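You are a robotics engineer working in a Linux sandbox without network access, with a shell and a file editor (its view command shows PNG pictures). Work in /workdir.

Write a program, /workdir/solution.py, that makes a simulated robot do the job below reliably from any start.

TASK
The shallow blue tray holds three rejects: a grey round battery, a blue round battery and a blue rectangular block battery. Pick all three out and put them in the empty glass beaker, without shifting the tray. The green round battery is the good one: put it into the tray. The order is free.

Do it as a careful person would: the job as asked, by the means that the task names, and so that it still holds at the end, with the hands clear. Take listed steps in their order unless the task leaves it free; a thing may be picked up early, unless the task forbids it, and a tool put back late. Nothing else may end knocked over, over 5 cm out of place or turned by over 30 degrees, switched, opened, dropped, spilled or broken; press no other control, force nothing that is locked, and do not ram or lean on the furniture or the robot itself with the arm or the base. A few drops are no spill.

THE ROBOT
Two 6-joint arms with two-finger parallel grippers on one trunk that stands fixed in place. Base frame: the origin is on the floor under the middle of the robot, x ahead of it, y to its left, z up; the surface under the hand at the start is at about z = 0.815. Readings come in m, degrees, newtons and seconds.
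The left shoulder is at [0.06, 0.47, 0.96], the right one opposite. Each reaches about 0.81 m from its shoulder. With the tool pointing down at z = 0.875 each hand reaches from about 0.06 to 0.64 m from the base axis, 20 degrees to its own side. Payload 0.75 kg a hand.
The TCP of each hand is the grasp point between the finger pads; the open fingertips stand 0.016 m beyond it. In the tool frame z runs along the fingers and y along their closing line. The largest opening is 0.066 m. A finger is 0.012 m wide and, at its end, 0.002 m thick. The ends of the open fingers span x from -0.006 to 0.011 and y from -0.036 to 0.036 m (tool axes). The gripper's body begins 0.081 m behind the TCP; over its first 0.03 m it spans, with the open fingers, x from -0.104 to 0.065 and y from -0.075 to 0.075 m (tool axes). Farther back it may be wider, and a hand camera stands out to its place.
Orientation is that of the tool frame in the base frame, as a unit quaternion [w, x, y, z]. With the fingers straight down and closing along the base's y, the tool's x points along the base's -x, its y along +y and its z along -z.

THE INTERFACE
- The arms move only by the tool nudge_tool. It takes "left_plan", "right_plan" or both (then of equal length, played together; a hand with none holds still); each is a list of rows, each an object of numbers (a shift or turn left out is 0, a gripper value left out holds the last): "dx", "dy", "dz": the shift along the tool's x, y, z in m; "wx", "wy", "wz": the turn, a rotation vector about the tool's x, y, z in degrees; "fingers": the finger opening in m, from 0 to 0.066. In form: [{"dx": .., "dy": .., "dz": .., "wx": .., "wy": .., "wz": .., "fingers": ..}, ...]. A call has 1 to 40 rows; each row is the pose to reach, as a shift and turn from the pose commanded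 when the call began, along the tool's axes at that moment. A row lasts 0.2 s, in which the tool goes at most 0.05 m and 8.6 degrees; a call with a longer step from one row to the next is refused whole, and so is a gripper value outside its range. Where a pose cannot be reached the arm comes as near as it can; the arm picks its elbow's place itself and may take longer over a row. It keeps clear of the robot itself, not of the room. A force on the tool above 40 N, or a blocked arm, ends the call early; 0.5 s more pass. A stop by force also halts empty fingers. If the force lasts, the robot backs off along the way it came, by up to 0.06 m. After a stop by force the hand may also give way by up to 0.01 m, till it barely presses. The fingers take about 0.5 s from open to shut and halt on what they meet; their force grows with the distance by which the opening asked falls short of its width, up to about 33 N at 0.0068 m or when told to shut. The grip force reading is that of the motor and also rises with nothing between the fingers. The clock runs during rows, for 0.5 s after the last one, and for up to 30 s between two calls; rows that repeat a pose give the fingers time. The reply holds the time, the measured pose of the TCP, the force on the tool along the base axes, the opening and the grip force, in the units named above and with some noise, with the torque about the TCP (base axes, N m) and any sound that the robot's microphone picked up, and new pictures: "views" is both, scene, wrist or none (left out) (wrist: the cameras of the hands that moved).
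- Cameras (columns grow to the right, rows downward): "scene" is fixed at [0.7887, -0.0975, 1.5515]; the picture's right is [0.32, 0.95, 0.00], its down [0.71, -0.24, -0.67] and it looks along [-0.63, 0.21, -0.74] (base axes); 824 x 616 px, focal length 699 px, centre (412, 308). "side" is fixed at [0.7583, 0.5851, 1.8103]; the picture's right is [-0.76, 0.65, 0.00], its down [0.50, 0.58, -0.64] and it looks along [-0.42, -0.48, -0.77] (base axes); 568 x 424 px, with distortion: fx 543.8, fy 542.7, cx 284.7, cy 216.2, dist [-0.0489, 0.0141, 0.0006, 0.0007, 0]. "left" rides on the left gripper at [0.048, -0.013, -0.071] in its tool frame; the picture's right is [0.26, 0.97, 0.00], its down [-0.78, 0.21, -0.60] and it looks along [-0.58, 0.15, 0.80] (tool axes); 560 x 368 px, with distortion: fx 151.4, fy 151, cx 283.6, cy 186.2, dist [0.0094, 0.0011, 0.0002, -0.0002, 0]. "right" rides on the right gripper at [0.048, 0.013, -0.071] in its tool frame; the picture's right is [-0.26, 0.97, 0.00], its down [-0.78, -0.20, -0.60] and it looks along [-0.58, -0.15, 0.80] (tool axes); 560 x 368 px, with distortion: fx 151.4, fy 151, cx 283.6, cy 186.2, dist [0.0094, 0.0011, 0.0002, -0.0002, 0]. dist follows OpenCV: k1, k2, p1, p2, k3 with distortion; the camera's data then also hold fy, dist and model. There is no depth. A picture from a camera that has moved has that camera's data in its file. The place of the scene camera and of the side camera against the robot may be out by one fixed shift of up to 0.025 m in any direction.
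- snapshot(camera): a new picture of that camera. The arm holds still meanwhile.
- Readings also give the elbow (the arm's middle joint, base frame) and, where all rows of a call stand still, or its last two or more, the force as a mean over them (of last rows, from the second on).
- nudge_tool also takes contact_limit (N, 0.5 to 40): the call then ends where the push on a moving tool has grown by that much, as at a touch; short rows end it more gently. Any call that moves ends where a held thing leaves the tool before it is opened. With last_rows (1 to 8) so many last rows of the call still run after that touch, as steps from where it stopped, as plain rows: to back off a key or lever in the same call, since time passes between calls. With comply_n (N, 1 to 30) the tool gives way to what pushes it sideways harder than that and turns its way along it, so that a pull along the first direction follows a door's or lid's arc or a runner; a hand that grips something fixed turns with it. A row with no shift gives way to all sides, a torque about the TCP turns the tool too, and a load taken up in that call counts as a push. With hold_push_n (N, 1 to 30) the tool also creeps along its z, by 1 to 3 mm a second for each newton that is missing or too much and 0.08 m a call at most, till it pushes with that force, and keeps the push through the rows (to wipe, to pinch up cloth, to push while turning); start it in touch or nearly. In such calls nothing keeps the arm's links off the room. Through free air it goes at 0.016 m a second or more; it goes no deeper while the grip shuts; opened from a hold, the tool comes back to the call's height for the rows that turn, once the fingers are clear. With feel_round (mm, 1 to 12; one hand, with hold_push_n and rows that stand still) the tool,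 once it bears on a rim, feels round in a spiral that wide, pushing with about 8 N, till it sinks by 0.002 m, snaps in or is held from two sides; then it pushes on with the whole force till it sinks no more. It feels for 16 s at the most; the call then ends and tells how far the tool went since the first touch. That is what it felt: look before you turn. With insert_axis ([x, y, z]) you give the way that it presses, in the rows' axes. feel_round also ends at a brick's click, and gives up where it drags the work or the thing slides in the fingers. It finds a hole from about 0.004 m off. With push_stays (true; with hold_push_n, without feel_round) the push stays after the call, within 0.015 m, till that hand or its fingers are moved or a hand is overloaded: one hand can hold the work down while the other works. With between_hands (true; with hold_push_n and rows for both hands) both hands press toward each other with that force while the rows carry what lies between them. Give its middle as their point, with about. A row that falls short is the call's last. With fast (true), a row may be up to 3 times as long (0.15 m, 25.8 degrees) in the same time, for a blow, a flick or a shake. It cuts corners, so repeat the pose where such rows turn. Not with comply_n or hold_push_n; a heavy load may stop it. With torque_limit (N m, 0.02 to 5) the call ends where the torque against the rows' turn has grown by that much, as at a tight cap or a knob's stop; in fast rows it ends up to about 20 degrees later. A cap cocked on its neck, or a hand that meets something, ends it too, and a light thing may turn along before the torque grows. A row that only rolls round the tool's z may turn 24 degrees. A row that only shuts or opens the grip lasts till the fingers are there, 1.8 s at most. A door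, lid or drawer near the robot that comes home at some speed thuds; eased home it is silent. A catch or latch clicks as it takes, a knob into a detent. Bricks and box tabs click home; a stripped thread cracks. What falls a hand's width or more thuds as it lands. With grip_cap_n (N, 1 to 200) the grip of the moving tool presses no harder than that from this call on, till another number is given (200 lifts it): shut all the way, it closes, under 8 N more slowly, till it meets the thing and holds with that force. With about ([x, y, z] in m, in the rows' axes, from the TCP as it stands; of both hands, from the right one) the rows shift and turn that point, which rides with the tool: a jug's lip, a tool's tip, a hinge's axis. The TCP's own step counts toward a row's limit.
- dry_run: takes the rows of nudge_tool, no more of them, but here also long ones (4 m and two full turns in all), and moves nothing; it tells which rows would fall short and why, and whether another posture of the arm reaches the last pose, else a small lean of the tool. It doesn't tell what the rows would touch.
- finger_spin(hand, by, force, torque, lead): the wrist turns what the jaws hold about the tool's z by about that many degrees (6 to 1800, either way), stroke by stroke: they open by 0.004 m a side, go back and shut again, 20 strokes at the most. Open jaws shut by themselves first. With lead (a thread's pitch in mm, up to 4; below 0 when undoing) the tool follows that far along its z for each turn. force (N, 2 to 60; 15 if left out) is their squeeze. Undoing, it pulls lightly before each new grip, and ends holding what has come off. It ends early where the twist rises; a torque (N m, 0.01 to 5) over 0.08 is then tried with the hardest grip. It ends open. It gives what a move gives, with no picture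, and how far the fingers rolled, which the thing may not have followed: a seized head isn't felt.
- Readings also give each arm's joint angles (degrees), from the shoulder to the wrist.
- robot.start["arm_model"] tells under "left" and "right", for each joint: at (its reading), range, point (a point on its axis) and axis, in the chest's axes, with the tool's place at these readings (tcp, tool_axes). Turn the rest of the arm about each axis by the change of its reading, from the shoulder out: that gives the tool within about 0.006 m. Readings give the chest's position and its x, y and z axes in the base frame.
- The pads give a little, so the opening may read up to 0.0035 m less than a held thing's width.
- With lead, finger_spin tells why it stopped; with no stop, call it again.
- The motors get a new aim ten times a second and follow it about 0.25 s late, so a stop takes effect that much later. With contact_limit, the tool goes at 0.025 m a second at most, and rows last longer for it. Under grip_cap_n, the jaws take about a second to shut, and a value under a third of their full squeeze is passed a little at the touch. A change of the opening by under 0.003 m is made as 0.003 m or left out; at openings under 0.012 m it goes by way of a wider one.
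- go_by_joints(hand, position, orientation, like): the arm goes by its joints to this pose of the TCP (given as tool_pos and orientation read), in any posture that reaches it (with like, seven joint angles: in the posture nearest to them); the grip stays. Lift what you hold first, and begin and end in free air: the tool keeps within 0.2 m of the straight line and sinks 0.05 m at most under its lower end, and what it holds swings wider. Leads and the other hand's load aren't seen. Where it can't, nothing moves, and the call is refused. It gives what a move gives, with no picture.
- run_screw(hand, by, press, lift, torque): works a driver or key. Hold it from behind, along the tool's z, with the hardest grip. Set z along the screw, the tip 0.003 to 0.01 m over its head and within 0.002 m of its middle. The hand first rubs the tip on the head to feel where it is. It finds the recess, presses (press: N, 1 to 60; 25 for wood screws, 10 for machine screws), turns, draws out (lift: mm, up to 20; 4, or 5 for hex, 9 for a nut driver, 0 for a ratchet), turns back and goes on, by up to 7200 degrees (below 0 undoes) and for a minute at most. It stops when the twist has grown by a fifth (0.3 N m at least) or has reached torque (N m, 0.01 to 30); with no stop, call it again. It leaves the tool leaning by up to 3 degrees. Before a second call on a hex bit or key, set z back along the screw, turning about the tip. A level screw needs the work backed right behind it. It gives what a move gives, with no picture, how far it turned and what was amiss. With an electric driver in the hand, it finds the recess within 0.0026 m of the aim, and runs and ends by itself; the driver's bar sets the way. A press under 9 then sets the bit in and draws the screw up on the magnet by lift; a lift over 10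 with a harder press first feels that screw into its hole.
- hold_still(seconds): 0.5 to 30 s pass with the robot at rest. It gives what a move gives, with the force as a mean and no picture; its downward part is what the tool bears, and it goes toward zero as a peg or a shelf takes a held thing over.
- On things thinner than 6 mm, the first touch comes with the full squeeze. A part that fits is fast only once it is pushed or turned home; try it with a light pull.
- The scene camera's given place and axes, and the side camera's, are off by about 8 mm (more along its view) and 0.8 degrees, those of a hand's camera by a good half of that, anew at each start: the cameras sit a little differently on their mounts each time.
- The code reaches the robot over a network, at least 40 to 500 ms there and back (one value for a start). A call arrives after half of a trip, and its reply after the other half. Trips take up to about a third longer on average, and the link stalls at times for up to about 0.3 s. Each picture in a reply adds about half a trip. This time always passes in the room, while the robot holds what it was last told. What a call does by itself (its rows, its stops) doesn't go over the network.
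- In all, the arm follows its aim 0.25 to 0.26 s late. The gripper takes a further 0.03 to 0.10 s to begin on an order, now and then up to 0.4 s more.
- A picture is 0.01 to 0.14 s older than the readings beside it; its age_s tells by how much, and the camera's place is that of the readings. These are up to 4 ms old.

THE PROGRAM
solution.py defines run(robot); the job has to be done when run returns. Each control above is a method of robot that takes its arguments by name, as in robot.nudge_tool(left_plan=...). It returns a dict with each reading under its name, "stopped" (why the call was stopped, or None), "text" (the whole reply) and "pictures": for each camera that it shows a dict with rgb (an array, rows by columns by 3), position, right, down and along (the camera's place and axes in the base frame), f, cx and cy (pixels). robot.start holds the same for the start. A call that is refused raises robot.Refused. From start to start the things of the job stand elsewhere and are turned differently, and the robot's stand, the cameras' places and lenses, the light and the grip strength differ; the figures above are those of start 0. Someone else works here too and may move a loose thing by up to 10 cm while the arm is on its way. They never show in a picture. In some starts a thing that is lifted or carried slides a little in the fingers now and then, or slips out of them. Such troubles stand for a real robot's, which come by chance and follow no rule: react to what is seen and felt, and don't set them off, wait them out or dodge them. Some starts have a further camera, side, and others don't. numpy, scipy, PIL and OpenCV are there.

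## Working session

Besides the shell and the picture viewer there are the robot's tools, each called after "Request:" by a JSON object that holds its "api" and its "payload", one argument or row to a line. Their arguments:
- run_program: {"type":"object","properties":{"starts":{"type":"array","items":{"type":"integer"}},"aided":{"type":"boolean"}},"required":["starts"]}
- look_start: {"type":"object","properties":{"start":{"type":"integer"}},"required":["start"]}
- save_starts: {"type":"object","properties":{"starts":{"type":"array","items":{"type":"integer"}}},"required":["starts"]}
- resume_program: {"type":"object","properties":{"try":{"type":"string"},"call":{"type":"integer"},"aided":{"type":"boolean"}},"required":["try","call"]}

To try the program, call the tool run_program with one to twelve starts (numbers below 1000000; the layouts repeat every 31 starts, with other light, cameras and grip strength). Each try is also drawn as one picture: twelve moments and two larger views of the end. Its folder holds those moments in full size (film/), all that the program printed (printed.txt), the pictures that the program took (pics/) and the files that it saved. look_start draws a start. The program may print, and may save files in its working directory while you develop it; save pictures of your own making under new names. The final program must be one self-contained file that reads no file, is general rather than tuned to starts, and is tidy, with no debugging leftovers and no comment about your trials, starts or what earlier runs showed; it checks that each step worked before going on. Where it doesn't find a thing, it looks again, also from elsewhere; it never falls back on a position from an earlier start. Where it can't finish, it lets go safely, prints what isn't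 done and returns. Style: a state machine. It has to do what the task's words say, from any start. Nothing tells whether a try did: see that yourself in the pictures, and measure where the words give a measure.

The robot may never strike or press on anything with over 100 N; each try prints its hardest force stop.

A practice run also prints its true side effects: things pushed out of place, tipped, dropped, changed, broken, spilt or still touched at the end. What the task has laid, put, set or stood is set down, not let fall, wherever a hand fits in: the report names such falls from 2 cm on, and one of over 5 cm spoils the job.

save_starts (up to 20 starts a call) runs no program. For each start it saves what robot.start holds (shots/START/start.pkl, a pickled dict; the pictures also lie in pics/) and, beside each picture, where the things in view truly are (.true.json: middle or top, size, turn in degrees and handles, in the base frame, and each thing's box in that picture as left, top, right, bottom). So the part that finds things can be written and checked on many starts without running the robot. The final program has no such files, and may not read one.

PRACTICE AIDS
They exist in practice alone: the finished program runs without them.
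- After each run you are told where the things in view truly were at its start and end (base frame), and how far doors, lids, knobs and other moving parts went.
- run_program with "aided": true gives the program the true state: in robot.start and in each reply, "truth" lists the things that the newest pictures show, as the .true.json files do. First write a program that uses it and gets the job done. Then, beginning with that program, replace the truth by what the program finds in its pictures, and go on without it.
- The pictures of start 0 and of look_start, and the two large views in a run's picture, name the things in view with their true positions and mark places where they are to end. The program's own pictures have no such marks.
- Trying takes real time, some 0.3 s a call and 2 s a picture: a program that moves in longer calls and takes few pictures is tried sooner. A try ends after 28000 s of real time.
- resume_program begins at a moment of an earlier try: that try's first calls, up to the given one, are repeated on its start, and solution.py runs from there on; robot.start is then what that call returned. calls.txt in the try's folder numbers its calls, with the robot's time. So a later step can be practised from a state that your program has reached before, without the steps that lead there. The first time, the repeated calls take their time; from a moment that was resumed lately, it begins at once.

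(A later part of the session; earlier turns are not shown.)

```bash
cd /workdir/dev; cat src/d_arm.py src/e_plan.py
```

```text
# ---------------------------------------------------------------- the arms

SHOULDER, ELBOW = 1, 2
STRETCH = 0.592
CRUISE = TABLE + 0.165
JOINT_LOW = np.array([-170, -95, 10, -110, 15, -165]) * DEG
JOINT_HIGH = np.array([170, 66, 170, 110, 120, 165]) * DEG
USUAL_LAG = np.array([[-0.12, -2.2, -0.8, -0.15, -0.18, -0.2], [0.12, -0.4, -0.15, 0.12, 0.18, 0.15]]) * DEG
LAG_RANGE = np.array([0.6, 1.5, 1.2, 0.6, 0.9, 0.8]) * DEG
GRIP_FORCE = 18


class Interrupted(Exception):
    """A move ended before its last row."""


class Arm:
    """One arm. Poses are those of the real hand: the readings, corrected by what its camera has shown.

    A joint stops short of its aim by friction and sag. That lag is kept for either way of turning,
    measured anew after each move and added to the next aim.
    """

    def __init__(self, robot, name):
        self.robot, self.name = robot, name
        model, chest = robot.start['arm_model'][name], np.array(robot.start['chest position'])
        points = np.array(model['point'])
        upper = points[3] - points[1]
        self.base = chest + points[1]
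        self.upper, self.fore, self.hand = length(np.array([upper, points[5] - points[3], model['tcp'] - points[5]]))
        self.crook = np.arctan2(upper @ np.cross(model['axis'][1], Z), upper[2]) - model['at'][1] * DEG
        self.mount = nominal_mount(name)
        self.skew = np.zeros(3)
        self.lag = USUAL_LAG.copy()
        self.rising = np.zeros(6, int)
        self.held = None
        self.parked = False
        self.note(robot.start)
        self.aim = self.q.copy()

    def forward(self, q):
        upper, fore = q[1] + self.crook, q[1] + q[2]
        wrist = (self.upper * np.array([np.sin(upper), 0, np.cos(upper)])
                 + self.fore * np.array([np.sin(fore), 0, np.cos(fore)]))
        waist = about(Z, q[0])
        axes = waist @ about(Y, fore) @ Rotation.from_euler('ZYZ', q[3:]).as_matrix()
        return self.base + waist @ wrist + self.hand * axes[:, 2], axes

    def inverse(self, position, axes):
        wrist = position - self.hand * axes[..., 2] - self.base
        span = length(wrist)
        waist = np.arctan2(wrist[..., 1], wrist[..., 0])
        polar = np.arccos(wrist[..., 2] / span)
        excess = self.upper ** 2 - self.fore ** 2
        shoulder = polar - np.arccos(np.clip((span ** 2 + excess) / (2 * self.upper * span), -1, 1)) - self.crook
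        fore = polar + np.arccos(np.clip((span ** 2 - excess) / (2 * self.fore * span), -1, 1))
        rest = about(Y, -fore) @ about(Z, -waist) @ axes
        return np.stack([waist, shoulder, fore - shoulder, np.arctan2(rest[..., 1, 2], rest[..., 0, 2]),
                         np.arccos(np.clip(rest[..., 2, 2], -1, 1)), np.arctan2(rest[..., 2, 1], -rest[..., 2, 0])], -1)

    @property
    def tilt(self):
        return turn([self.skew[1], self.skew[2], 0])

    def pose(self, q=None):
        position, axes = self.forward(self.q if q is None else q)
        return position + self.skew[0] * Z, self.tilt @ axes

    def joints(self, position, axes):
        return self.inverse(position - self.skew[0] * Z, self.tilt.T @ axes)

    def to_wrist(self, position, axes):
        return position - self.skew[0] * Z - self.hand * axes[..., 2] @ self.tilt - self.base

    def within_reach(self, position, axes):
        """The position, drawn level toward the shoulder as far as it takes to reach it."""
        wrist = self.to_wrist(position, axes)
        level = wrist * [1, 1, 0]
        beyond = length(level) - np.sqrt(np.maximum(STRETCH ** 2 - wrist[..., 2] ** 2, 0))
        return position - unit(level) * np.maximum(beyond, 0)[..., None]

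    def strain(self, position, axes):
        """A cost for poses near the end of the reach or of a joint's range; infinite beyond."""
        q, span = self.joints(position, axes), length(self.to_wrist(position, axes))
        room = np.minimum(q - JOINT_LOW, JOINT_HIGH - q)
        cost = (np.maximum(span - 0.57, 0) / 0.012) ** 2 + np.sum(np.maximum(1 - room[..., 3:] / (20 * DEG), 0) ** 2, -1)
        return np.where((span < STRETCH - 0.002) & (room.min(-1) > 0), cost + (q[..., 5] / (150 * DEG)) ** 2, np.inf)

    def with_fixed_elbow(self, q, position, axes):
        """Joints near q that put the fingertips where that pose has them; the tool may lean a little."""
        free = [0, 1, 3, 4, 5]

        def miss(joints):
            at, turned = self.pose(joints)
            return np.r_[position + axes @ TIP - at - turned @ TIP, 0.005 * turn_vector(axes @ turned.T)]

        q = q.copy()
        for _ in range(4):
            error = miss(q)
            slopes = np.stack([(error - miss(q + 1e-5 * np.eye(6)[k])) / 1e-5 for k in free], 1)
            q[free] += np.linalg.lstsq(slopes, error, rcond=None)[0]
        return q

    def note(self, reply):
        w, x, y, z = reply[self.name + '_orientation']
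        self.q = self.inverse(np.array(reply[self.name + '_tool_pos']), Rotation.from_quat([x, y, z, w]).as_matrix())
        self.opening = reply[self.name + '_grip_width']
        self.reply = reply

    def send(self, aims, **options):
        """Play aims, given as joint angles, as rows of nudge_tool."""
        fingers = {'fingers': float(options.pop('fingers'))} if 'fingers' in options else {}
        self.parked = False
        for first in range(0, len(aims), 40):
            start, start_axes = self.forward(self.aim)
            rows = []
            for aim in aims[first:first + 40]:
                position, axes = self.forward(aim)
                values = np.r_[(position - start) @ start_axes, turn_vector(start_axes.T @ axes) / DEG]
                rows.append(dict(zip(('dx', 'dy', 'dz', 'wx', 'wy', 'wz'), map(float, values)), **fingers))
            self.note(self.robot.nudge_tool(**{self.name + '_plan': rows}, **options))
            self.aim = aim
            if self.reply['stopped']:
                raise Interrupted(self.reply['stopped'])

    def follow(self, path, **options):
        """Bring the joints themselves along the path, and come to rest."""
        aims, aim, last = [], self.aim, self.q
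        for q in path:
            moves = np.abs(q - last) > 0.03 * DEG
            self.rising = np.where(moves, q > last, self.rising)
            last = np.where(moves, q, last)
            following = np.where(moves, q + self.lag[self.rising, range(6)], aim)
            count = self.rows_between(aim, following, 0.045, 8 * DEG)
            aims += list(np.linspace(aim, following, count + 1)[1:])
            aim = following
        self.send(aims + [aim] * 2, **options)
        self.lag[self.rising, range(6)] = self.aim - self.q
        self.lag = np.clip(self.lag, USUAL_LAG - LAG_RANGE, USUAL_LAG + LAG_RANGE)

    def rows_between(self, a, b, shift, angle):
        (start, start_axes), (end, end_axes) = self.forward(a), self.forward(b)
        turned = max(length(turn_vector(start_axes.T @ end_axes)), np.abs(b - a).max() / 2)
        return int(max(length(end - start) / shift, turned / angle)) + 1

    def column(self, q):
        """Joints on the way from q straight up to cruising height."""
        position, axes = self.pose(q)
        rise = CRUISE - (position + axes @ TIP)[2]
        steps = np.linspace(0, rise, int(rise / 0.02) + 2) if rise > 0.003 else [0]
        return [self.joints(self.within_reach(position + step * Z, axes), axes) for step in steps]

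    def crossing(self, a, b):
        """Joints on a straight way from a to b that starts and ends softly."""
        start, end = self.pose(a)[0], self.pose(b)[0]
        path = []
        for phase in np.linspace(0, np.pi, self.rows_between(a, b, 0.022, 4.5 * DEG) + 2)[1:]:
            share = (1 - np.cos(phase)) / 2
            axes = self.pose(a + share * (b - a))[1]
            path.append(self.joints(self.within_reach(start + share * (end - start), axes), axes))
        return path

    def travel(self, position, axes, **options):
        """Go up, across above everything of the job, and down to the pose. The fingers move only once they are up."""
        up, down = self.column(self.q), self.column(self.joints(self.within_reach(position, axes), axes))[::-1]
        self.lag = USUAL_LAG.copy()
        if 'fingers' in options and len(up) > 1:
            self.follow(up[1:])
            up = [self.q]
        self.follow(up[1:] + self.crossing(up[-1], down[0]) + down[1:], **options)

    def creep(self, position, axes, **options):
        """A short, exact move. The elbow keeps still, so that its play stays out of it."""
        goal = self.with_fixed_elbow(self.q, position, axes)
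        self.follow(np.linspace(self.q, goal, self.rows_between(self.q, goal, 0.005, 2 * DEG) + 1)[1:], **options)

    @property
    def tip_height(self):
        position, axes = self.pose()
        return (position + axes @ TIP)[2]

    def is_stopped(self):
        """Whether the hand, on its way down, stands on something: a further push gets it no lower."""
        height, aim = self.tip_height, self.aim
        for push in (0.3, 0.6):
            self.send([aim + push * DEG * np.eye(6)[SHOULDER]] * 2)
            if self.tip_height < height - 0.0007:
                self.lag[1, SHOULDER] = self.aim[SHOULDER] - self.q[SHOULDER]
                return False
        self.lag = USUAL_LAG.copy()
        self.send([self.q + self.lag[self.rising, range(6)]] * 2)
        return True

    def lift_off(self):
        """Start upward by the shoulder alone, so that nothing is dragged while its friction turns round."""
        height, aim = self.tip_height, self.aim.copy()
        aim[SHOULDER] = min(aim[SHOULDER], self.q[SHOULDER] + 0.8 * self.lag[0, SHOULDER])
        for _ in range(6):
            aim = aim - 0.7 * DEG * np.eye(6)[SHOULDER]
            self.send(list(np.linspace(self.aim, aim, 4)[1:]))
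            if self.tip_height > height + 0.003:
                break
        self.rising[SHOULDER] = 0
        self.lag[0, SHOULDER] = self.aim[SHOULDER] - self.q[SHOULDER]

    def set_fingers(self, opening, rows=4, **options):
        self.send([self.aim] * rows, fingers=np.clip(opening, 0, MAX_OPENING), grip_cap_n=GRIP_FORCE, **options)

    def look(self):
        """The view of the hand's camera, without what the fingers hide."""
        picture = (self.reply.get('pictures') or {}).get(self.name) or self.picture()
        position, axes = self.pose()
        view = View(picture, position + axes @ self.mount[0], axes @ self.mount[1], position)
        hide_fingers(view, position, axes, self.opening)
        return view

    def picture(self):
        return self.robot.snapshot(camera=self.name)['pictures'][self.name]

    def adjust(self, view, skew):
        view.correct(skew)
        self.skew = self.skew + skew

    @property
    def rest_place(self):
        return np.array([0.28, 0.9 * self.base[1], TABLE + 0.27])

    def park(self):
        if not self.parked:
            self.travel(self.rest_place, DOWN)
            self.parked = True

    def regain(self):
        """Get clear of the table and give the arm a known aim, when its aim is not known."""
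        position, axes = self.pose()
        if position[2] < CRUISE:
            lifted = self.within_reach(np.r_[position[:2], CRUISE + 0.04], axes)
            rows = [dict(zip(('dx', 'dy', 'dz'), map(float, share * (lifted - position) @ axes)))
                    for share in np.linspace(0, 1, 11)[1:]]
            self.note(self.robot.nudge_tool(**{self.name + '_plan': rows}))
            position, axes = self.pose()
        q = self.joints(self.within_reach(position + 0.03 * Z, axes), axes)
        position, axes = self.forward(q)
        x, y, z, w = Rotation.from_matrix(axes).as_quat().tolist()
        self.note(self.robot.go_by_joints(hand=self.name, position=position.tolist(), orientation=[w, x, y, z]))
        self.aim = q
        self.rising = (self.aim - self.q > self.lag.mean(0)).astype(int)


# ---------------------------------------------------------------- choosing poses

BODY = (((-0.039, -0.075, -0.112), (0.030, 0.075, -0.076)),
        ((0.030, -0.026, -0.100), (0.066, 0.026, -0.072)),
        ((-0.105, -0.027, -0.145), (-0.039, 0.027, -0.100)),
        ((-0.030, -0.030, -0.230), (0.030, 0.030, -0.112)))
TRAY_CLEARANCE = 0.0029
DEEPEST_PINCH = 0.020


@dataclass
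class Plan:
    arm: Arm
    position: np.ndarray
    axes: np.ndarray
    opening: float
    cost: float


def tool_axes(heading, pitch, roll):
    """Tool down and closing across the heading, its tip swung along the heading, then rolled about it."""
    return about(Z, heading) @ about(X, roll) @ about(Y, -pitch) @ DOWN


def box_skin(low, high):
    ticks = [np.linspace(a, b, int((b - a) / 0.02) + 2) for a, b in zip(low, high)]
    points = combinations(*ticks)
    return points[(np.isclose(points, low) | np.isclose(points, high)).any(1)]


BODY_POINTS = np.vstack([box_skin(*box) for box in BODY])


def finger_points(opening):
    heights = 0.016 - np.array([0, 3, 6, 10, 14, 18, 22, 27, 33, 40, 48, 57, 66, 82]) / 1000
    table = np.array(FINGER)[::-1]
    sections = np.array([np.interp(heights, table[:, 0], column) for column in table.T]).T
    return np.vstack([finger_corners(opening, side, sections) for side in (-1, 1)])


def tip_corners(opening):
    return np.vstack([finger_corners(opening, side, FINGER[:1]) for side in (-1, 1)])


def lowest(points, axes):
    """How high above the TCP the lowest of these points of the tool is."""
    return (axes[..., 2, :] @ points.T).min(-1)


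def crowding(gap, wanted):
    """A cost for a gap narrower than wanted; infinite where hardly any is left."""
    return np.where(gap < 0.25 * wanted, np.inf, 10 * np.maximum(1 - gap / wanted, 0) ** 2)


def best_plan(arm, positions, axes, costs, opening, things, held=None, into=None):
    """The cheapest pose that the arm can come down to from cruising height without touching the things."""
    costs = costs + arm.strain(positions, axes)
    order = np.argsort(costs)[:np.isfinite(costs).sum()]
    slim = finger_points(opening)
    if held is not None:
        slim = np.vstack([slim, held.world(held.corners())])
    points = np.vstack([slim, BODY_POINTS])
    best = None
    for first in range(0, len(order), 32):
        batch = order[first:first + 32]
        if best is not None and costs[batch[0]] >= best.cost:
            break
        turned = points @ axes[batch].transpose(0, 2, 1)
        cloud = np.stack([arm.within_reach(positions[batch] + rise * Z, axes[batch])[:, None] + turned
                          for rise in (0, 0.04, 0.08)], 1)
        total = costs[batch] + crowding(cloud[:, 0, len(slim):, 2].min(1) - TABLE, 0.05)
        for thing in things:
            if thing.shape == 'beaker' and thing is not into:
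                total += crowding(thing.distance(cloud).min((1, 2)), 0.025)
            elif length(thing.centre - positions[batch[0]]) < 0.2:
                wanted = 0.009 if thing is into else 0.004
                total += crowding(thing.distance(cloud[:, 0]).min(1), wanted)
        k = total.argmin()
        if total[k] < (np.inf if best is None else best.cost):
            best = Plan(arm, positions[batch[k]], axes[batch[k]], opening, total[k])
    return best


def pinches(battery):
    """Headings along which the battery can be pinched, each with its width."""
    if battery.shape == 'cell':
        across = [(np.cross(Z, battery.axes[:, 0]), battery.half[1])]
    else:
        across = [(axis, half) for axis, half in zip(battery.axes.T, battery.half) if abs(axis[2]) < 0.5 and half < 0.015]
    return [(np.arctan2(-side * axis[0], side * axis[1]), 2 * half) for axis, half in across for side in (1, -1)]


def grasp_position(battery, axes, opening):
    """Where the TCP goes so that the pads meet the battery's middle, or its upper part if it is tall."""
    in_tray = battery.bottom > TABLE + TRAY_FLOOR / 2
    low = max(battery.bottom + TRAY_CLEARANCE * in_tray, battery.top - DEEPEST_PINCH)
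    height = low - lowest(tip_corners(opening), axes)
    tip = axes @ TIP
    back = (max(battery.centre[2], low + 0.008 * (battery.shape == 'block')) - height - tip[..., 2]) / axes[..., 2, 2]
    position = battery.centre - tip - axes[..., 2] * back[..., None]
    position[..., 2] = height
    return position


def plan_grasp(arm, battery, pitch, things):
    round_one = battery.shape == 'cell'
    options = combinations(np.arange(-15, 16, 5), np.arange(-15, 16, 7.5))
    costs = np.sum((options / ([8, 10] if round_one else [5, 7])) ** 2, 1) + (pitch / (28 * DEG)) ** 2
    roll, twist = options.T * DEG
    plans = []
    for heading, width in pinches(battery):
        opening = width + (0.013 if round_one else 0.020)
        axes = tool_axes(heading + twist, pitch, roll)
        plans.append(best_plan(arm, grasp_position(battery, axes, opening), axes, costs + 50 * width, opening, things))
    return cheapest(plans)


def cheapest(plans):
    return min(filter(None, plans), key=lambda plan: plan.cost, default=None)


def as_held(battery, position, axes):
    """The battery in the tool frame once the fingers, closing at that pose, have squared and centred it."""
    held = battery.seen_from(position, axes)
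    if held.shape == 'cell':
        along = unit(held.axes[:, 0] * [1, 0, 1])
        squared = np.array([along, Y, np.cross(along, Y)]).T
    else:
        across = held.axes[:, np.abs(held.axes[1]).argmax()]
        squared = turn(np.cross(across * np.sign(across[1]), Y)) @ held.axes
    return held.at(held.centre * [1, 0, 1], squared)


def width_of(held):
    return 2 * np.abs(held.axes[1]) @ held.half


def plan_drop(arm, held, beaker, things):
    """A pose that holds the battery as deep in the beaker as there is room for."""
    heading, pitch, roll, depth = combinations(np.arange(0, 360, 20) * DEG, np.arange(-40, 41, 10) * DEG,
                                               np.arange(-30, 31, 10) * DEG, [0.028, 0.022, 0.016, 0.010, 0.004]).T
    axes = tool_axes(heading, pitch, roll)
    positions = np.r_[beaker.centre[:2], beaker.top] - depth[:, None] * Z - axes @ held.centre
    turned = arm.joints(positions, axes)[:, 5] - arm.q[5]
    costs = ((pitch / (35 * DEG)) ** 2 + (roll / (20 * DEG)) ** 2 + ((0.028 - depth) / 0.014) ** 2
             + (turned / (150 * DEG)) ** 2)
    return best_plan(arm, positions, axes, costs, width_of(held) + 0.006, things, held, beaker)


def set_down_position(held, axes, spot):
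    """Where the TCP goes so that battery and fingertips end just above the spot."""
    points = np.vstack([tip_corners(width_of(held) + 0.006), held.world(held.corners())])
    position = spot - axes @ held.centre
    position[..., 2] = spot[..., 2] + TRAY_CLEARANCE - lowest(points, axes)
    return position


def plan_set_down(arm, held, spots, spot_costs, things, into=None):
    """A pose that lays the battery level on one of the spots."""
    along = held.axes[:, 0] if held.shape == 'cell' else held.axes[:, np.abs(held.axes[0]).argmax()]
    heading, slant, roll, index = combinations(np.arange(0, 360, 15) * DEG, np.array([-8, 0, 8]) * DEG,
                                               np.arange(-16, 17, 8) * DEG, range(len(spots))).T
    index = index.astype(int)
    axes = tool_axes(heading, np.arctan(-along[2] / along[0]) + slant, roll)
    costs = (slant / (5 * DEG)) ** 2 + (roll / (10 * DEG)) ** 2 + spot_costs[index]
    return best_plan(arm, set_down_position(held, axes, spots[index]), axes, costs, width_of(held) + 0.006,
                     things, held, into)


def others(world, name):
    return [thing for thing in world.values() if thing.name != name]


def plan_delivery(arm, held, world):
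    things = others(world, held.name)
    if held.name != GOOD:
        return plan_drop(arm, held, world['beaker'], things)
    tray = world['tray']
    spots = combinations([-0.008, 0, 0.008], [-0.03, -0.015, 0, 0.015, 0.03], [TRAY_FLOOR - tray.half[2]])
    return plan_set_down(arm, held, tray.world(spots), (length(spots[:, :2]) / 0.03) ** 2, things, tray)


def plan_move(arms, battery, world, deliver=plan_delivery):
    """The best grasp of the battery from which it can also be delivered; its cost covers both."""
    things = others(world, battery.name)
    grasps = [plan_grasp(arm, battery, pitch, things) for arm in arms for pitch in np.arange(-48, 49, 6) * DEG]
    best = None
    for grasp in sorted(filter(None, grasps), key=lambda plan: plan.cost):
        if best is not None and grasp.cost >= best.cost:
            break
        delivery = deliver(grasp.arm, as_held(battery, grasp.position, grasp.axes), world)
        if delivery is not None:
            best = cheapest([best, replace(grasp, cost=grasp.cost + delivery.cost)])
    return best


def plan_look(arms, point, distance):
    """A pose, at cruising height or above, with the point in the free part of the hand's picture."""
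    heading, pitch, roll = combinations(np.arange(-90, 91, 15) * DEG, np.arange(-20, 61, 10) * DEG,
                                        np.arange(-20, 21, 10) * DEG).T
    axes = tool_axes(heading, pitch, roll)
    sight = axes @ unit(np.array([-0.1, 0, 1]))
    eyes = point - sight * np.maximum(distance, (CRUISE + 0.09 - point[2]) / -sight[:, 2])[:, None]
    costs = (np.arccos(-sight[:, 2]) / (20 * DEG)) ** 2 + (roll / (20 * DEG)) ** 2
    return cheapest(best_plan(arm, eyes - axes @ arm.mount[0], axes, costs + 0.3 * arm.parked, MAX_OPENING, [])
                    for arm in arms)
```

```bash
cd /workdir/dev; cat src/f_job.py; cat tail.py build.py rep.py ed.py
```

```text
# ---------------------------------------------------------------- the job

HOVER = 0.06
MOST_SETBACKS = 14
SWEEP = combinations([0.42, 0.28, 0.58], [0.0, -0.26, 0.24], [TABLE])

# How far the hand's height and tilt may be off when it first looks at a shape, and on a further look close by.
FIRST_LOOK = {'tray': (0.008, 3 * DEG, 3 * DEG), 'beaker': (0.005, 0.5 * DEG, 0.5 * DEG),
              'cell': (0.005, 0, 0), 'block': (0.005, 0, 0)}
FURTHER_LOOK = {'tray': (0.0005, 0.2 * DEG, 0.2 * DEG), 'beaker': (0.002, 0.2 * DEG, 0.2 * DEG),
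                'cell': (0.002, 0, 0), 'block': (0.002, 0, 0)}
LEAST_SCORE = {'tray': 0.25, 'beaker': 0.25, 'cell': 0.35, 'block': 0.35}


class State(Enum):
    PREPARE = auto()
    SURVEY = auto()
    CHOOSE = auto()
    APPROACH = auto()
    GRASP = auto()
    CARRY = auto()
    RELEASE = auto()
    VERIFY = auto()
    RECOVER = auto()
    FINISH = auto()
    DONE = auto()


class Job:
    """Each state is a method that does its step, checks it and returns the next state."""

    def __init__(self, robot):
        self.robot = robot
        self.arms = [Arm(robot, 'left'), Arm(robot, 'right')]
        self.world = {}
        self.to_do = [*REJECTS, GOOD]
        self.given_up = {}
        self.overviews = []
        self.battery = None
        self.place = None
        self.plan = None
        self.setbacks = 0

    def run(self):
        state = State.PREPARE
        while state is not State.DONE:
            try:
                state = getattr(self, state.name.lower())()
            except (Interrupted, self.robot.Refused) as trouble:
                state = self.setback(f'{state.name.lower()} was cut short: {trouble}', State.RECOVER)
        for name in self.to_do:
            self.given_up[name] = 'too many setbacks'
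        for name, reason in self.given_up.items():
            print(f'Not done: the {name} is not in its place ({reason}).')
        if not self.given_up:
            print('Done: the three rejects are in the beaker and the green battery is in the tray.')

    def setback(self, what, state):
        print(f'Setback: {what}')
        self.setbacks += 1
        if self.setbacks > MOST_SETBACKS + 3:
            return State.DONE
        return State.FINISH if self.setbacks > MOST_SETBACKS and state is not State.RECOVER else state

    def give_up(self, name, reason):
        self.to_do.remove(name)
        self.given_up[name] = reason

    @property
    def due(self):
        """The batteries whose turn it is: the rejects first, so that the good one finds room in the tray."""
        return [name for name in self.to_do if name != GOOD] or self.to_do[:]

    # ------------------------------------------------------------ states

    def prepare(self):
        for arm in self.arms:
            self.arm = arm
            arm.regain()
            arm.travel(arm.rest_place, DOWN, fingers=MAX_OPENING)
            pictures = [self.robot.start['pictures'][arm.name], arm.picture()]
            eye, axes, share = calibrate_mount(pictures, arm.name)
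            if share < 0.7:
                arm.travel(arm.rest_place + [0.05, -0.3 * arm.base[1], -0.07], about(Y, 15 * DEG) @ DOWN)
                eye, axes, share = calibrate_mount(pictures + [arm.picture()], arm.name)
            arm.mount = eye, axes
            arm.park()
        return State.SURVEY

    def survey(self):
        """Find whatever is needed next and has no known place."""
        for arm in self.arms:
            arm.park()
        cameras = [name for name in self.robot.start['pictures'] if name not in ('left', 'right')]
        self.overviews = [fixed_view(self.robot.snapshot(camera=name)['pictures'][name]) for name in cameras]
        for name in ('tray', 'beaker'):
            if name not in self.world and not self.seek(name):
                if self.arm.held is None:
                    for battery in self.due:
                        self.give_up(battery, f'the {name} was not found')
                return State.FINISH
        for view in self.overviews:
            align(view, self.world['tray'])
        if self.arm.held is not None:
            return State.CARRY
        for name in self.due:
            if name not in self.world and not self.seek(name):
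                if name != GOOD and self.lies_in_beaker(name):
                    self.to_do.remove(name)
                else:
                    self.give_up(name, 'it was not found')
        return State.CHOOSE

    def choose(self):
        if GOOD in self.to_do and GOOD in self.world and self.in_tray(self.world[GOOD]):
            self.to_do.remove(GOOD)
        if not self.to_do:
            return State.FINISH
        if any(name not in self.world for name in ('tray', 'beaker', *self.due)):
            return State.SURVEY
        for deliver in (plan_delivery, self.plan_relay):
            for name in self.due:
                self.plan = plan_move(self.arms, self.world[name], self.world, deliver)
                if self.plan is not None:
                    self.battery = name
                    self.use(self.plan.arm)
                    return State.APPROACH
        for name in self.due:
            self.give_up(name, 'no hand can get at it')
        return State.CHOOSE

    def approach(self):
        """Hover over the battery and see whether the planned grasp still suits it."""
        arm, plan, expected = self.arm, self.plan, self.world[self.battery]
        arm.travel(plan.position + HOVER * Z, plan.axes, fingers=plan.opening, views='wrist')
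        if not self.sight_battery(FIRST_LOOK, 0.02):
            return self.lost(self.battery)
        battery = self.world[self.battery]
        axes = about(Z, yaw_change(expected, battery))[None] @ plan.axes
        self.plan = best_plan(arm, grasp_position(battery, axes, plan.opening), axes, 0, plan.opening,
                              others(self.world, battery.name))
        if self.plan is None or abs(battery.top - expected.top) > 0.004:
            return self.setback(f'the {battery.name} needs another grasp', State.CHOOSE)
        return State.GRASP if self.hovers_over(self.plan) else State.APPROACH

    def grasp(self):
        arm, opening = self.arm, self.plan.opening

        def target(axes):
            return grasp_position(self.world[self.battery], axes, opening)

        clearance = TRAY_CLEARANCE * self.in_tray(self.world[self.battery])
        if not self.close_in(target, lambda: self.sight_battery(FURTHER_LOOK, 0.004), (0.028, 0.012), clearance):
            arm.lift_off()
            return self.lost(self.battery)
        held = as_held(self.world[self.battery], *arm.pose())
        arm.set_fingers(0, rows=7, views='wrist')
        if not grips(arm, held):
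            arm.set_fingers(opening)
            arm.lift_off()
            del self.world[self.battery]
            return self.setback(f'the fingers missed the {self.battery}', State.SURVEY)
        arm.held = with_markings(arm.look(), held, *arm.pose())
        del self.world[self.battery]
        arm.lift_off()
        return State.CARRY

    def carry(self):
        """Bring the battery over its place and see whether the planned release still suits."""
        arm = self.arm
        self.place = 'tray' if self.battery == GOOD else 'beaker'
        self.plan = plan_delivery(arm, arm.held, self.world)
        if self.plan is None:
            self.place, self.plan = None, self.plan_relay(arm, arm.held, self.world)
            if self.plan is None:
                return State.FINISH
        plan, held, place = self.plan, arm.held, self.world.get(self.place)
        arm.travel(plan.position + self.hover_height() * Z, plan.axes, views='wrist')
        if not grips(arm, held):
            return self.setback(f'the {self.battery} has slipped out', State.RECOVER)
        if not self.sight_place(FIRST_LOOK, 0.025):
            return self.lost(self.place)
        if place is not None:
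            shift = self.world[self.place].centre - place.centre
            self.plan = replace(plan, position=plan.position + shift + plan.axes @ (held.centre - arm.held.centre))
        turned = length(turn_vector(held.axes.T @ arm.held.axes))
        return State.RELEASE if turned < 12 * DEG and self.hovers_over(self.plan) else State.CARRY

    def release(self):
        arm, plan = self.arm, self.plan
        spot = plan.position + plan.axes @ arm.held.centre
        if self.place is not None:
            spot = self.world[self.place].local(spot)

        def target(axes):
            middle = spot if self.place is None else self.world[self.place].world(spot)
            if self.place == 'beaker':
                return middle - axes @ arm.held.centre
            return set_down_position(arm.held, axes, np.r_[middle[:2], surface_under(middle, self.world.get('tray'))])

        rise, clearance = (self.hover_height() - 0.025, 0) if self.place == 'beaker' else (0.03, TRAY_CLEARANCE)
        if not self.close_in(target, lambda: self.sight_place(FURTHER_LOOK, 0.008), [rise], clearance):
            arm.lift_off()
            return self.lost(self.place)
        if not grips(arm, arm.held):
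            return self.setback(f'the {self.battery} has slipped out', State.RECOVER)
        laid, arm.held = arm.held.carried_by(*arm.pose()), None
        arm.set_fingers(plan.opening)
        arm.lift_off()
        if self.place != 'beaker':
            self.world[self.battery] = standing(laid, self.world.get('tray'))
        return State.VERIFY

    def verify(self):
        """See from above that the battery is where it was let go."""
        if self.place == 'beaker':
            if not self.lies_in_beaker(self.battery):
                return self.setback(f'the {self.battery} does not show in the beaker', State.SURVEY)
            self.to_do.remove(self.battery)
        else:
            laid = self.world.pop(self.battery)
            self.look_for(self.place or self.battery, laid.centre)
        return State.CHOOSE

    def recover(self):
        arm = self.arm
        arm.regain()
        arm.parked = False
        if arm.held is not None and not grips(arm, arm.held):
            arm.held = None
        self.world.clear()
        return State.FINISH if self.setbacks > MOST_SETBACKS else State.SURVEY

    def finish(self):
        """Lay down anything still held and take both hands away."""
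        arm = self.arm
        if arm.held is not None:
            plan = self.plan_relay(arm, arm.held, self.world)
            if plan is not None:
                arm.travel(plan.position + 0.03 * Z, plan.axes)
                arm.creep(plan.position, plan.axes)
                arm.held = None
                arm.set_fingers(plan.opening)
                arm.lift_off()
        for arm in self.arms:
            arm.park()
        return State.DONE

    # ------------------------------------------------------------ moving

    def use(self, arm):
        for other in self.arms:
            if other is not arm:
                other.park()
        self.arm = arm

    def hover_height(self):
        """How far above the release pose the hand and its load are well clear of their place."""
        if self.place != 'beaker':
            return HOVER
        held = self.arm.held
        points = np.vstack([tip_corners(self.plan.opening), held.world(held.corners())])
        return self.world['beaker'].top + 0.035 - self.plan.position[2] - lowest(points, self.plan.axes)

    def hovers_over(self, plan):
        position, axes = self.arm.pose()
        wanted = self.arm.within_reach(np.r_[plan.position[:2], position[2]], plan.axes)
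        if length(wanted - position) < 0.014 and length(turn_vector(axes.T @ plan.axes)) < 9 * DEG:
            return True
        self.setbacks += 0.25
        return self.setbacks > MOST_SETBACKS

    def close_in(self, target, sight, rises, clearance):
        """Come down to target(axes), looking again at each of the rises above it; False if the way is not as seen.

        The target is meant to be that clearance above whatever is under the hand.
        """
        arm, axes = self.arm, self.plan.axes
        for rise in rises:
            arm.creep(target(axes) + rise * Z, axes, views='wrist')
            if not sight():
                return False
        for rise in (0.004, 0.001, 0, 0, 0, 0):
            position, axes = arm.pose()
            miss = target(axes) - position
            if abs(miss[2]) < 0.0007 and length(miss) < 0.0018:
                break
            if 0 < -miss[2] < rise:
                continue
            height = arm.tip_height
            arm.creep(target(axes) + rise * Z, axes)
            if miss[2] + rise < -0.0015 and height - arm.tip_height < 0.0005 and arm.is_stopped():
                if miss[2] < -0.009:
                    return False
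                arm.skew[0] += miss[2] - clearance
                if clearance == 0:
                    break
        return True

    def plan_relay(self, arm, held, world):
        """Lay the battery on bare table where both hands can reach it."""
        spots = combinations(np.arange(0.28, 0.53, 0.04), np.arange(-0.2, 0.21, 0.04), [TABLE])
        spots = spots[np.any([is_bare(view, spots) for view in self.overviews], axis=0)]
        costs = (np.max([length(spots - each.base) for each in self.arms], axis=0) / 0.2) ** 2
        order = np.argsort(costs)[:12]
        return plan_set_down(arm, held, spots[order], costs[order], others(world, held.name)) if len(spots) else None

    # ------------------------------------------------------------ looking

    def lost(self, name):
        del self.world[name]
        return self.setback(f'the {name} is no longer where it was', State.SURVEY)

    def in_tray(self, thing):
        return 'tray' in self.world and self.world['tray'].side_distance(thing.centre) < -TRAY_WALL

    def view(self):
        """The working hand's view, without what its fingers and its load hide."""
        arm, view = self.arm, self.arm.look()
        if arm.held is not None:
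            arm.held = follow_held(view, arm.held, *arm.pose())
            load = arm.held.carried_by(*arm.pose())
            view.hide(load.world(load.corners()), 3)
        return view

    def accept(self, view, thing, score, looks):
        """Fit the thing exactly. If it fits, note its pose and what that tells about the hand's."""
        if score < LEAST_SCORE[thing.shape]:
            return False
        battery = thing.shape in ('cell', 'block')
        fitted, skew, share = refine(view, thing, np.zeros(3) if battery and self.in_tray(thing) else looks[thing.shape])
        if share < (0.35 if battery else 0.55):
            return False
        self.arm.adjust(view, skew)
        if thing.shape == 'tray' and 'tray' in self.world:
            old = self.world['tray']
            spin = about(Z, yaw_change(old, fitted))
            for name, item in self.world.items():
                if name in (*REJECTS, GOOD) and self.in_tray(item):
                    self.world[name] = item.at(fitted.centre + spin @ (item.centre - old.centre), spin @ item.axes)
        if thing.shape == 'cell' and looks is FIRST_LOOK:
            fitted = facing_its_cap(view, fitted)
        self.world[thing.name] = standing(fitted, self.world.get('tray')) if battery else fitted
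        return True

    def sight(self, view, name, looks, radius):
        """Update a thing that should be within radius of its noted place; False if it is not there."""
        thing = self.world[name]
        if name == 'tray' and looks is FURTHER_LOOK:
            return self.accept(view, thing, 1, looks)
        if name in self.to_do and looks is FIRST_LOOK:
            found = locate(view, MODELS[name], self.world.get('tray'), [(thing.centre, radius)])
            return self.accept(view, *found[0], looks)
        return self.accept(view, *relocate(view, thing, radius), looks)

    def sight_battery(self, looks, radius):
        view = self.view()
        if self.in_tray(self.world[self.battery]):
            if not self.sight(view, 'tray', looks, radius) and looks is FIRST_LOOK:
                return False
            radius = min(radius, 0.012)
        return self.sight(view, self.battery, looks, radius)

    def sight_place(self, looks, radius):
        view = self.view()
        return self.place is None or self.sight(view, self.place, looks, radius)

    def look_at(self, point):
        """The view of a hand from above the point; None if no hand gets there."""
        plan = plan_look(self.arms if self.arm.held is None else [self.arm], point, 0.2)
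        if plan is None:
            return None
        self.use(plan.arm)
        opening = {} if self.arm.held is not None else {'fingers': MAX_OPENING}
        self.arm.travel(plan.position, plan.axes, views='wrist', **opening)
        return self.view()

    def look_for(self, name, point):
        """Look from above the point for the thing, anywhere in the picture."""
        model = MODELS[name]
        view = self.look_at(np.r_[point[:2], TABLE + 2 * model.half[2]])
        if view is None:
            return False
        self.hide_known(view, name)
        for thing, score in candidates(view, model, self.world.get('tray'))[:2]:
            if score > 0.4 and self.accept(view, thing, score, FIRST_LOOK):
                if name == 'tray':
                    self.list_tray(view)
                return True
        return False

    def hide_known(self, view, name):
        """Leave out the things that could be taken for the named battery."""
        if name in (*REJECTS, GOOD):
            for thing in others(self.world, name):
                if thing.shape != 'tray':
                    view.hide(thing.world(thing.corners()), 0)

    def list_tray(self, view):
        """Note the batteries that lie in the tray."""
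        tray = self.world['tray']
        view.clear *= view.silhouette(tray.world(np.vstack([tray.corners(), tray.corners() + 0.03 * Z])))
        for name in self.to_do:
            if name != getattr(self.arm.held, 'name', None):
                thing, score = locate(view, MODELS[name], tray, [(tray.centre, 0.055)])[0]
                if score > 0.55 and self.in_tray(thing) and self.accept(view, thing, score, FIRST_LOOK):
                    view.hide(self.world[name].world(thing.corners()), 0)

    def seek(self, name):
        """Look for the thing where the fixed cameras suggest it, and then all over the work area."""
        hints = []
        for view in self.overviews:
            clear = view.clear.copy()
            self.hide_known(view, name)
            hints += candidates(view, MODELS[name], self.world.get('tray'))[:3]
            view.clear = clear
        points = []
        for thing, score in sorted(hints, key=lambda hint: -hint[1]):
            if score > LEAST_SCORE[thing.shape] and all(length(thing.centre - point) > 0.06 for point in points):
                points.append(thing.centre)
        return any(self.look_for(name, point) for point in [*points[:3], *SWEEP])

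    def lies_in_beaker(self, name):
        beaker = self.world['beaker']
        view = self.look_at(beaker.centre + beaker.half[2] * Z)
        if view is None or not self.sight(view, 'beaker', FIRST_LOOK, 0.05):
            del self.world['beaker']
            return False
        return shows_in_beaker(view, self.world['beaker'], MODELS[name].colour)


def grips(arm, held):
    return -0.0045 < arm.opening - width_of(held) < 0.004


def yaw_change(before, after):
    """The smallest turn about the vertical that lays one pose of a symmetric thing on the other."""
    k = np.abs(before.axes[2]).argmin() if before.shape == 'block' else 0
    a, b = before.axes[:, k], after.axes[:, k]
    return (np.arctan2(np.cross(a, b)[2], a @ b) + np.pi / 2) % np.pi - np.pi / 2


def fixed_view(picture):
    axes = Rotation.from_matrix(np.array([picture['right'], picture['down'], picture['along']]).T).as_matrix()
    eye = np.array(picture['position'], float)
    return View(picture, eye, axes, eye)


def align(view, tray):
    """Shift a fixed camera so that it sees the tray where the hand's camera does."""
    seen, score = relocate(view, tray, 0.06)
    if score > 0.3:
        view.eye = view.eye + tray.centre - seen.centre


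def run(robot):
    Job(robot).run()


# ======== dev logging (not in the final program)
import pickle as _pk, time as _tm, traceback as _tb
_LOG, _TXT = [], []
class _Spy:
    def __init__(s, r): s._r = r; s.start = r.start; s.Refused = r.Refused; _LOG.append(('start', r.start, None)); s.t = 0
    def __getattr__(s, n):
        f = getattr(s._r, n)
        def call(**k):
            r = f(**k); s.t = r.get('t', s.t); _LOG.append((n, r, {a: b for a, b in k.items() if not a.endswith('plan')})); return r
        return call
def _say(*a): _TXT.append(f'[{len(_LOG)-1}] ' + ' '.join(map(str, a)))
def _mm(v): return np.round(np.asarray(v) * 1000, 1)
def _wrap(owner, name, after):
    f = getattr(owner, name) if not isinstance(owner, dict) else owner[name]
    def g(*a, **k):
        r = f(*a, **k); after(r, *a, **k); return r
    if isinstance(owner, dict): owner[name] = g
    else: setattr(owner, name, g)
def _yaw(t): return round(float(np.degrees(np.arctan2(t.axes[1, 0], t.axes[0, 0]))), 1)
def _truth(name):
    for _, r, _k in _LOG[::-1]:
        t = r.get('truth')
        if t:
            t = t.get('things', t) if isinstance(t, dict) else t
            return [x for x in t if 'centre' in x and name in x['name']]
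    return []
for _s in State:
    if _s is not State.DONE:
        _wrap(Job, _s.name.lower(), lambda r, j, _s=_s: _say('==', _s.name, '->', r.name, j.arm.name, j.battery, 't', round(j.robot.t), 'w', j.arm.opening,
              '' if _s.name not in ('CHOOSE', 'CARRY') or not j.plan else f'cost {j.plan.cost:.1f} lean {np.degrees(np.arccos(-j.plan.axes[2,2])):.0f} roll {np.degrees(np.arcsin(j.plan.axes[2,1])):.0f}',
              '' if _s.name not in ('GRASP', 'RELEASE', 'VERIFY') else [(x['name'][:7], x['centre']) for n in ('tray', 'beaker') for x in _truth(n)]))
_wrap(globals(), 'refine', lambda r, v, t, sp: _say('  refine', t.name, _mm(r[0].centre), _yaw(r[0]), 'moved', _mm(r[0].centre - t.centre)[:2], 'skew', np.round(r[1] * [1000, 57.3, 57.3], 1), 'share', round(r[2], 2)))
_wrap(Job, 'accept', lambda r, j, v, t, sc, l: _say('  accept', t.name, round(float(sc), 2), r, 'armskew', np.round(j.arm.skew * [1000, 57.3, 57.3], 1)))
_wrap(globals(), 'follow_held', lambda r, v, h, p, a: _say('  held', 'NONE' if r is None else (_mm(r.centre).tolist(), 'was', _mm(h.centre).tolist(), 'turn', round(float(np.degrees(turn_vector(r.axes @ h.axes.T)[1])), 1))))
_wrap(globals(), 'calibrate_mount', lambda r, p, h: _say('  mount', h, _mm(r[0] - nominal_mount(h)[0]), round(r[2], 2)))
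_wrap(Arm, 'creep', lambda r, a, p, ax, **k: _say('  creep miss', _mm(a.pose()[0] + a.pose()[1] @ TIP - p - ax @ TIP), 'lean', round(float(np.degrees(length(turn_vector(ax.T @ a.pose()[1])))), 1), 'lag', np.round((a.aim - a.q) / DEG, 2), a.rising))
_wrap(Arm, 'travel', lambda r, a, p, ax, **k: _say('  travel', a.name, _mm(p).round(), 'miss', _mm(a.pose()[0] - p), 'lag', np.round((a.aim - a.q) / DEG, 2), a.rising))
_wrap(Arm, 'lift_off', lambda r, a: _say('  lift lag', np.round((a.aim - a.q) / DEG, 2)))
_wrap(Arm, 'is_stopped', lambda r, a: _say('  stopped?', r, round(a.tip_height * 1000, 1), a.reply[a.name + '_wrist_force'], np.round((a.aim - a.q) / DEG, 2)))
_LOOKS = []
_wrap(Job, 'view', lambda r, j: _LOOKS.append((len(_LOG) - 1, j.arm.name, j.arm.mount, j.arm.skew.copy(), j.arm.pose(), j.arm.opening,
      {n: (t.centre, t.axes) for n, t in j.world.items()}, None if j.arm.held is None else (j.arm.held.name, j.arm.held.centre, j.arm.held.axes))))
_print = print
def print(*a): _say('PRINT', *a); _print(*a)
_run = run
def run(robot):
    np.set_printoptions(suppress=True, linewidth=200)
    spy = _Spy(robot)
    try: _run(spy)
    except Exception: print(_tb.format_exc())
    open('trace.txt', 'w').write('\n'.join(_TXT) + '\n'); _pk.dump(_LOG, open('log.pkl', 'wb')); _pk.dump(_LOOKS, open('looks.pkl', 'wb'))
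import glob,sys
core=''.join(open(f).read() for f in sorted(glob.glob('/workdir/dev/src/*.py')))
core=core.rstrip('\n')+'\n'
open('/workdir/dev/core.py','w').write(core)
if len(sys.argv)>1:
    tail='' if sys.argv[1]=='final' else open('/workdir/dev/'+sys.argv[1]).read()
    open('/workdir/solution.py','w').write(core+tail)
# short report of runs: python rep.py 011
import sys,glob,re,pickle,numpy as np
np.set_printoptions(suppress=True,precision=0,linewidth=200)
def tr(r):
    t=r.get('truth') or []; t=t.get('things',t) if isinstance(t,dict) else t
    return [x for x in t if 'centre' in x]
for d in sorted(sum((glob.glob(f'/workdir/runs/{a}*') for a in sys.argv[1:]),[]),key=lambda d:(d.split('_')[0],int(d.split('start')[1]))):
    try: log=pickle.load(open(d+'/log.pkl','rb'))
    except Exception as e: print(d,'no log'); continue
    T=open(d+'/trace.txt').read().split('\n')
    out=[]
    for name,short in (('battery tray','tray'),('lab beaker','beaker')):
        last=None
        for i,(n,r,k) in enumerate(log):
            c=[np.array(x['centre'])*1000 for x in tr(r) if x['name']==name]
            if c:
                if last is not None and np.linalg.norm(c[0]-last)>(0.5 if short=='tray' else 2.5): out.append(f'{short}@{i}{c[0]-last}')
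                last=c[0]
    plans=[re.sub(r'.*APPROACH (\w)\w+ (\w+).*cost ([\d.]+) lean (\d+) roll (-?\d+).*',r'\1:\2 \3/\4/\5',l) for l in T if 'CHOOSE -> APPROACH' in l]
    drops=[re.sub(r'.*cost ([\d.]+) lean (\d+) roll (-?\d+).*',r'\1/\2',l) for l in T if 'CARRY -> RELEASE' in l]
    held=[l.split(']')[0][1:]+':'+str(np.array(eval(l.split('held ')[1])[0])-eval(l.split('held ')[1])[2])+str(round(eval(l.split('held ')[1])[4])) for l in T if '  held' in l and (lambda h:np.linalg.norm(np.array(h[0])-h[2])>3 or abs(h[4])>10)(eval(l.split('held ')[1]))]
    stops=[l.split(']')[0][1:] for l in T if 'stopped? True' in l]
    print(d.split('/')[-1],len(log),'|',', '.join(plans),'| drops',*drops)
    if out or held or stops: print('     ',*out,*(['held']+held if held else []),*(['stops']+stops if stops else []))
    for l in T:
        if 'PRINT' in l and 'Done: the three' not in l: print('      ',l[:150].replace('PRINT ',''))
def sub(path, old, new, count=1):
    p='/workdir/dev/'+path; s=open(p).read()
    assert s.count(old)>=1, ('missing', old[:60])
    assert count!=1 or s.count(old)==1, ('ambiguous', old[:60])
    open(p,'w').write(s.replace(old,new))
def between(path, a, b, new):
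    p='/workdir/dev/'+path; s=open(p).read()
    i=s.index(a); j=s.index(b,i) if b else len(s)
    open(p,'w').write(s[:i]+new+s[j:])
```

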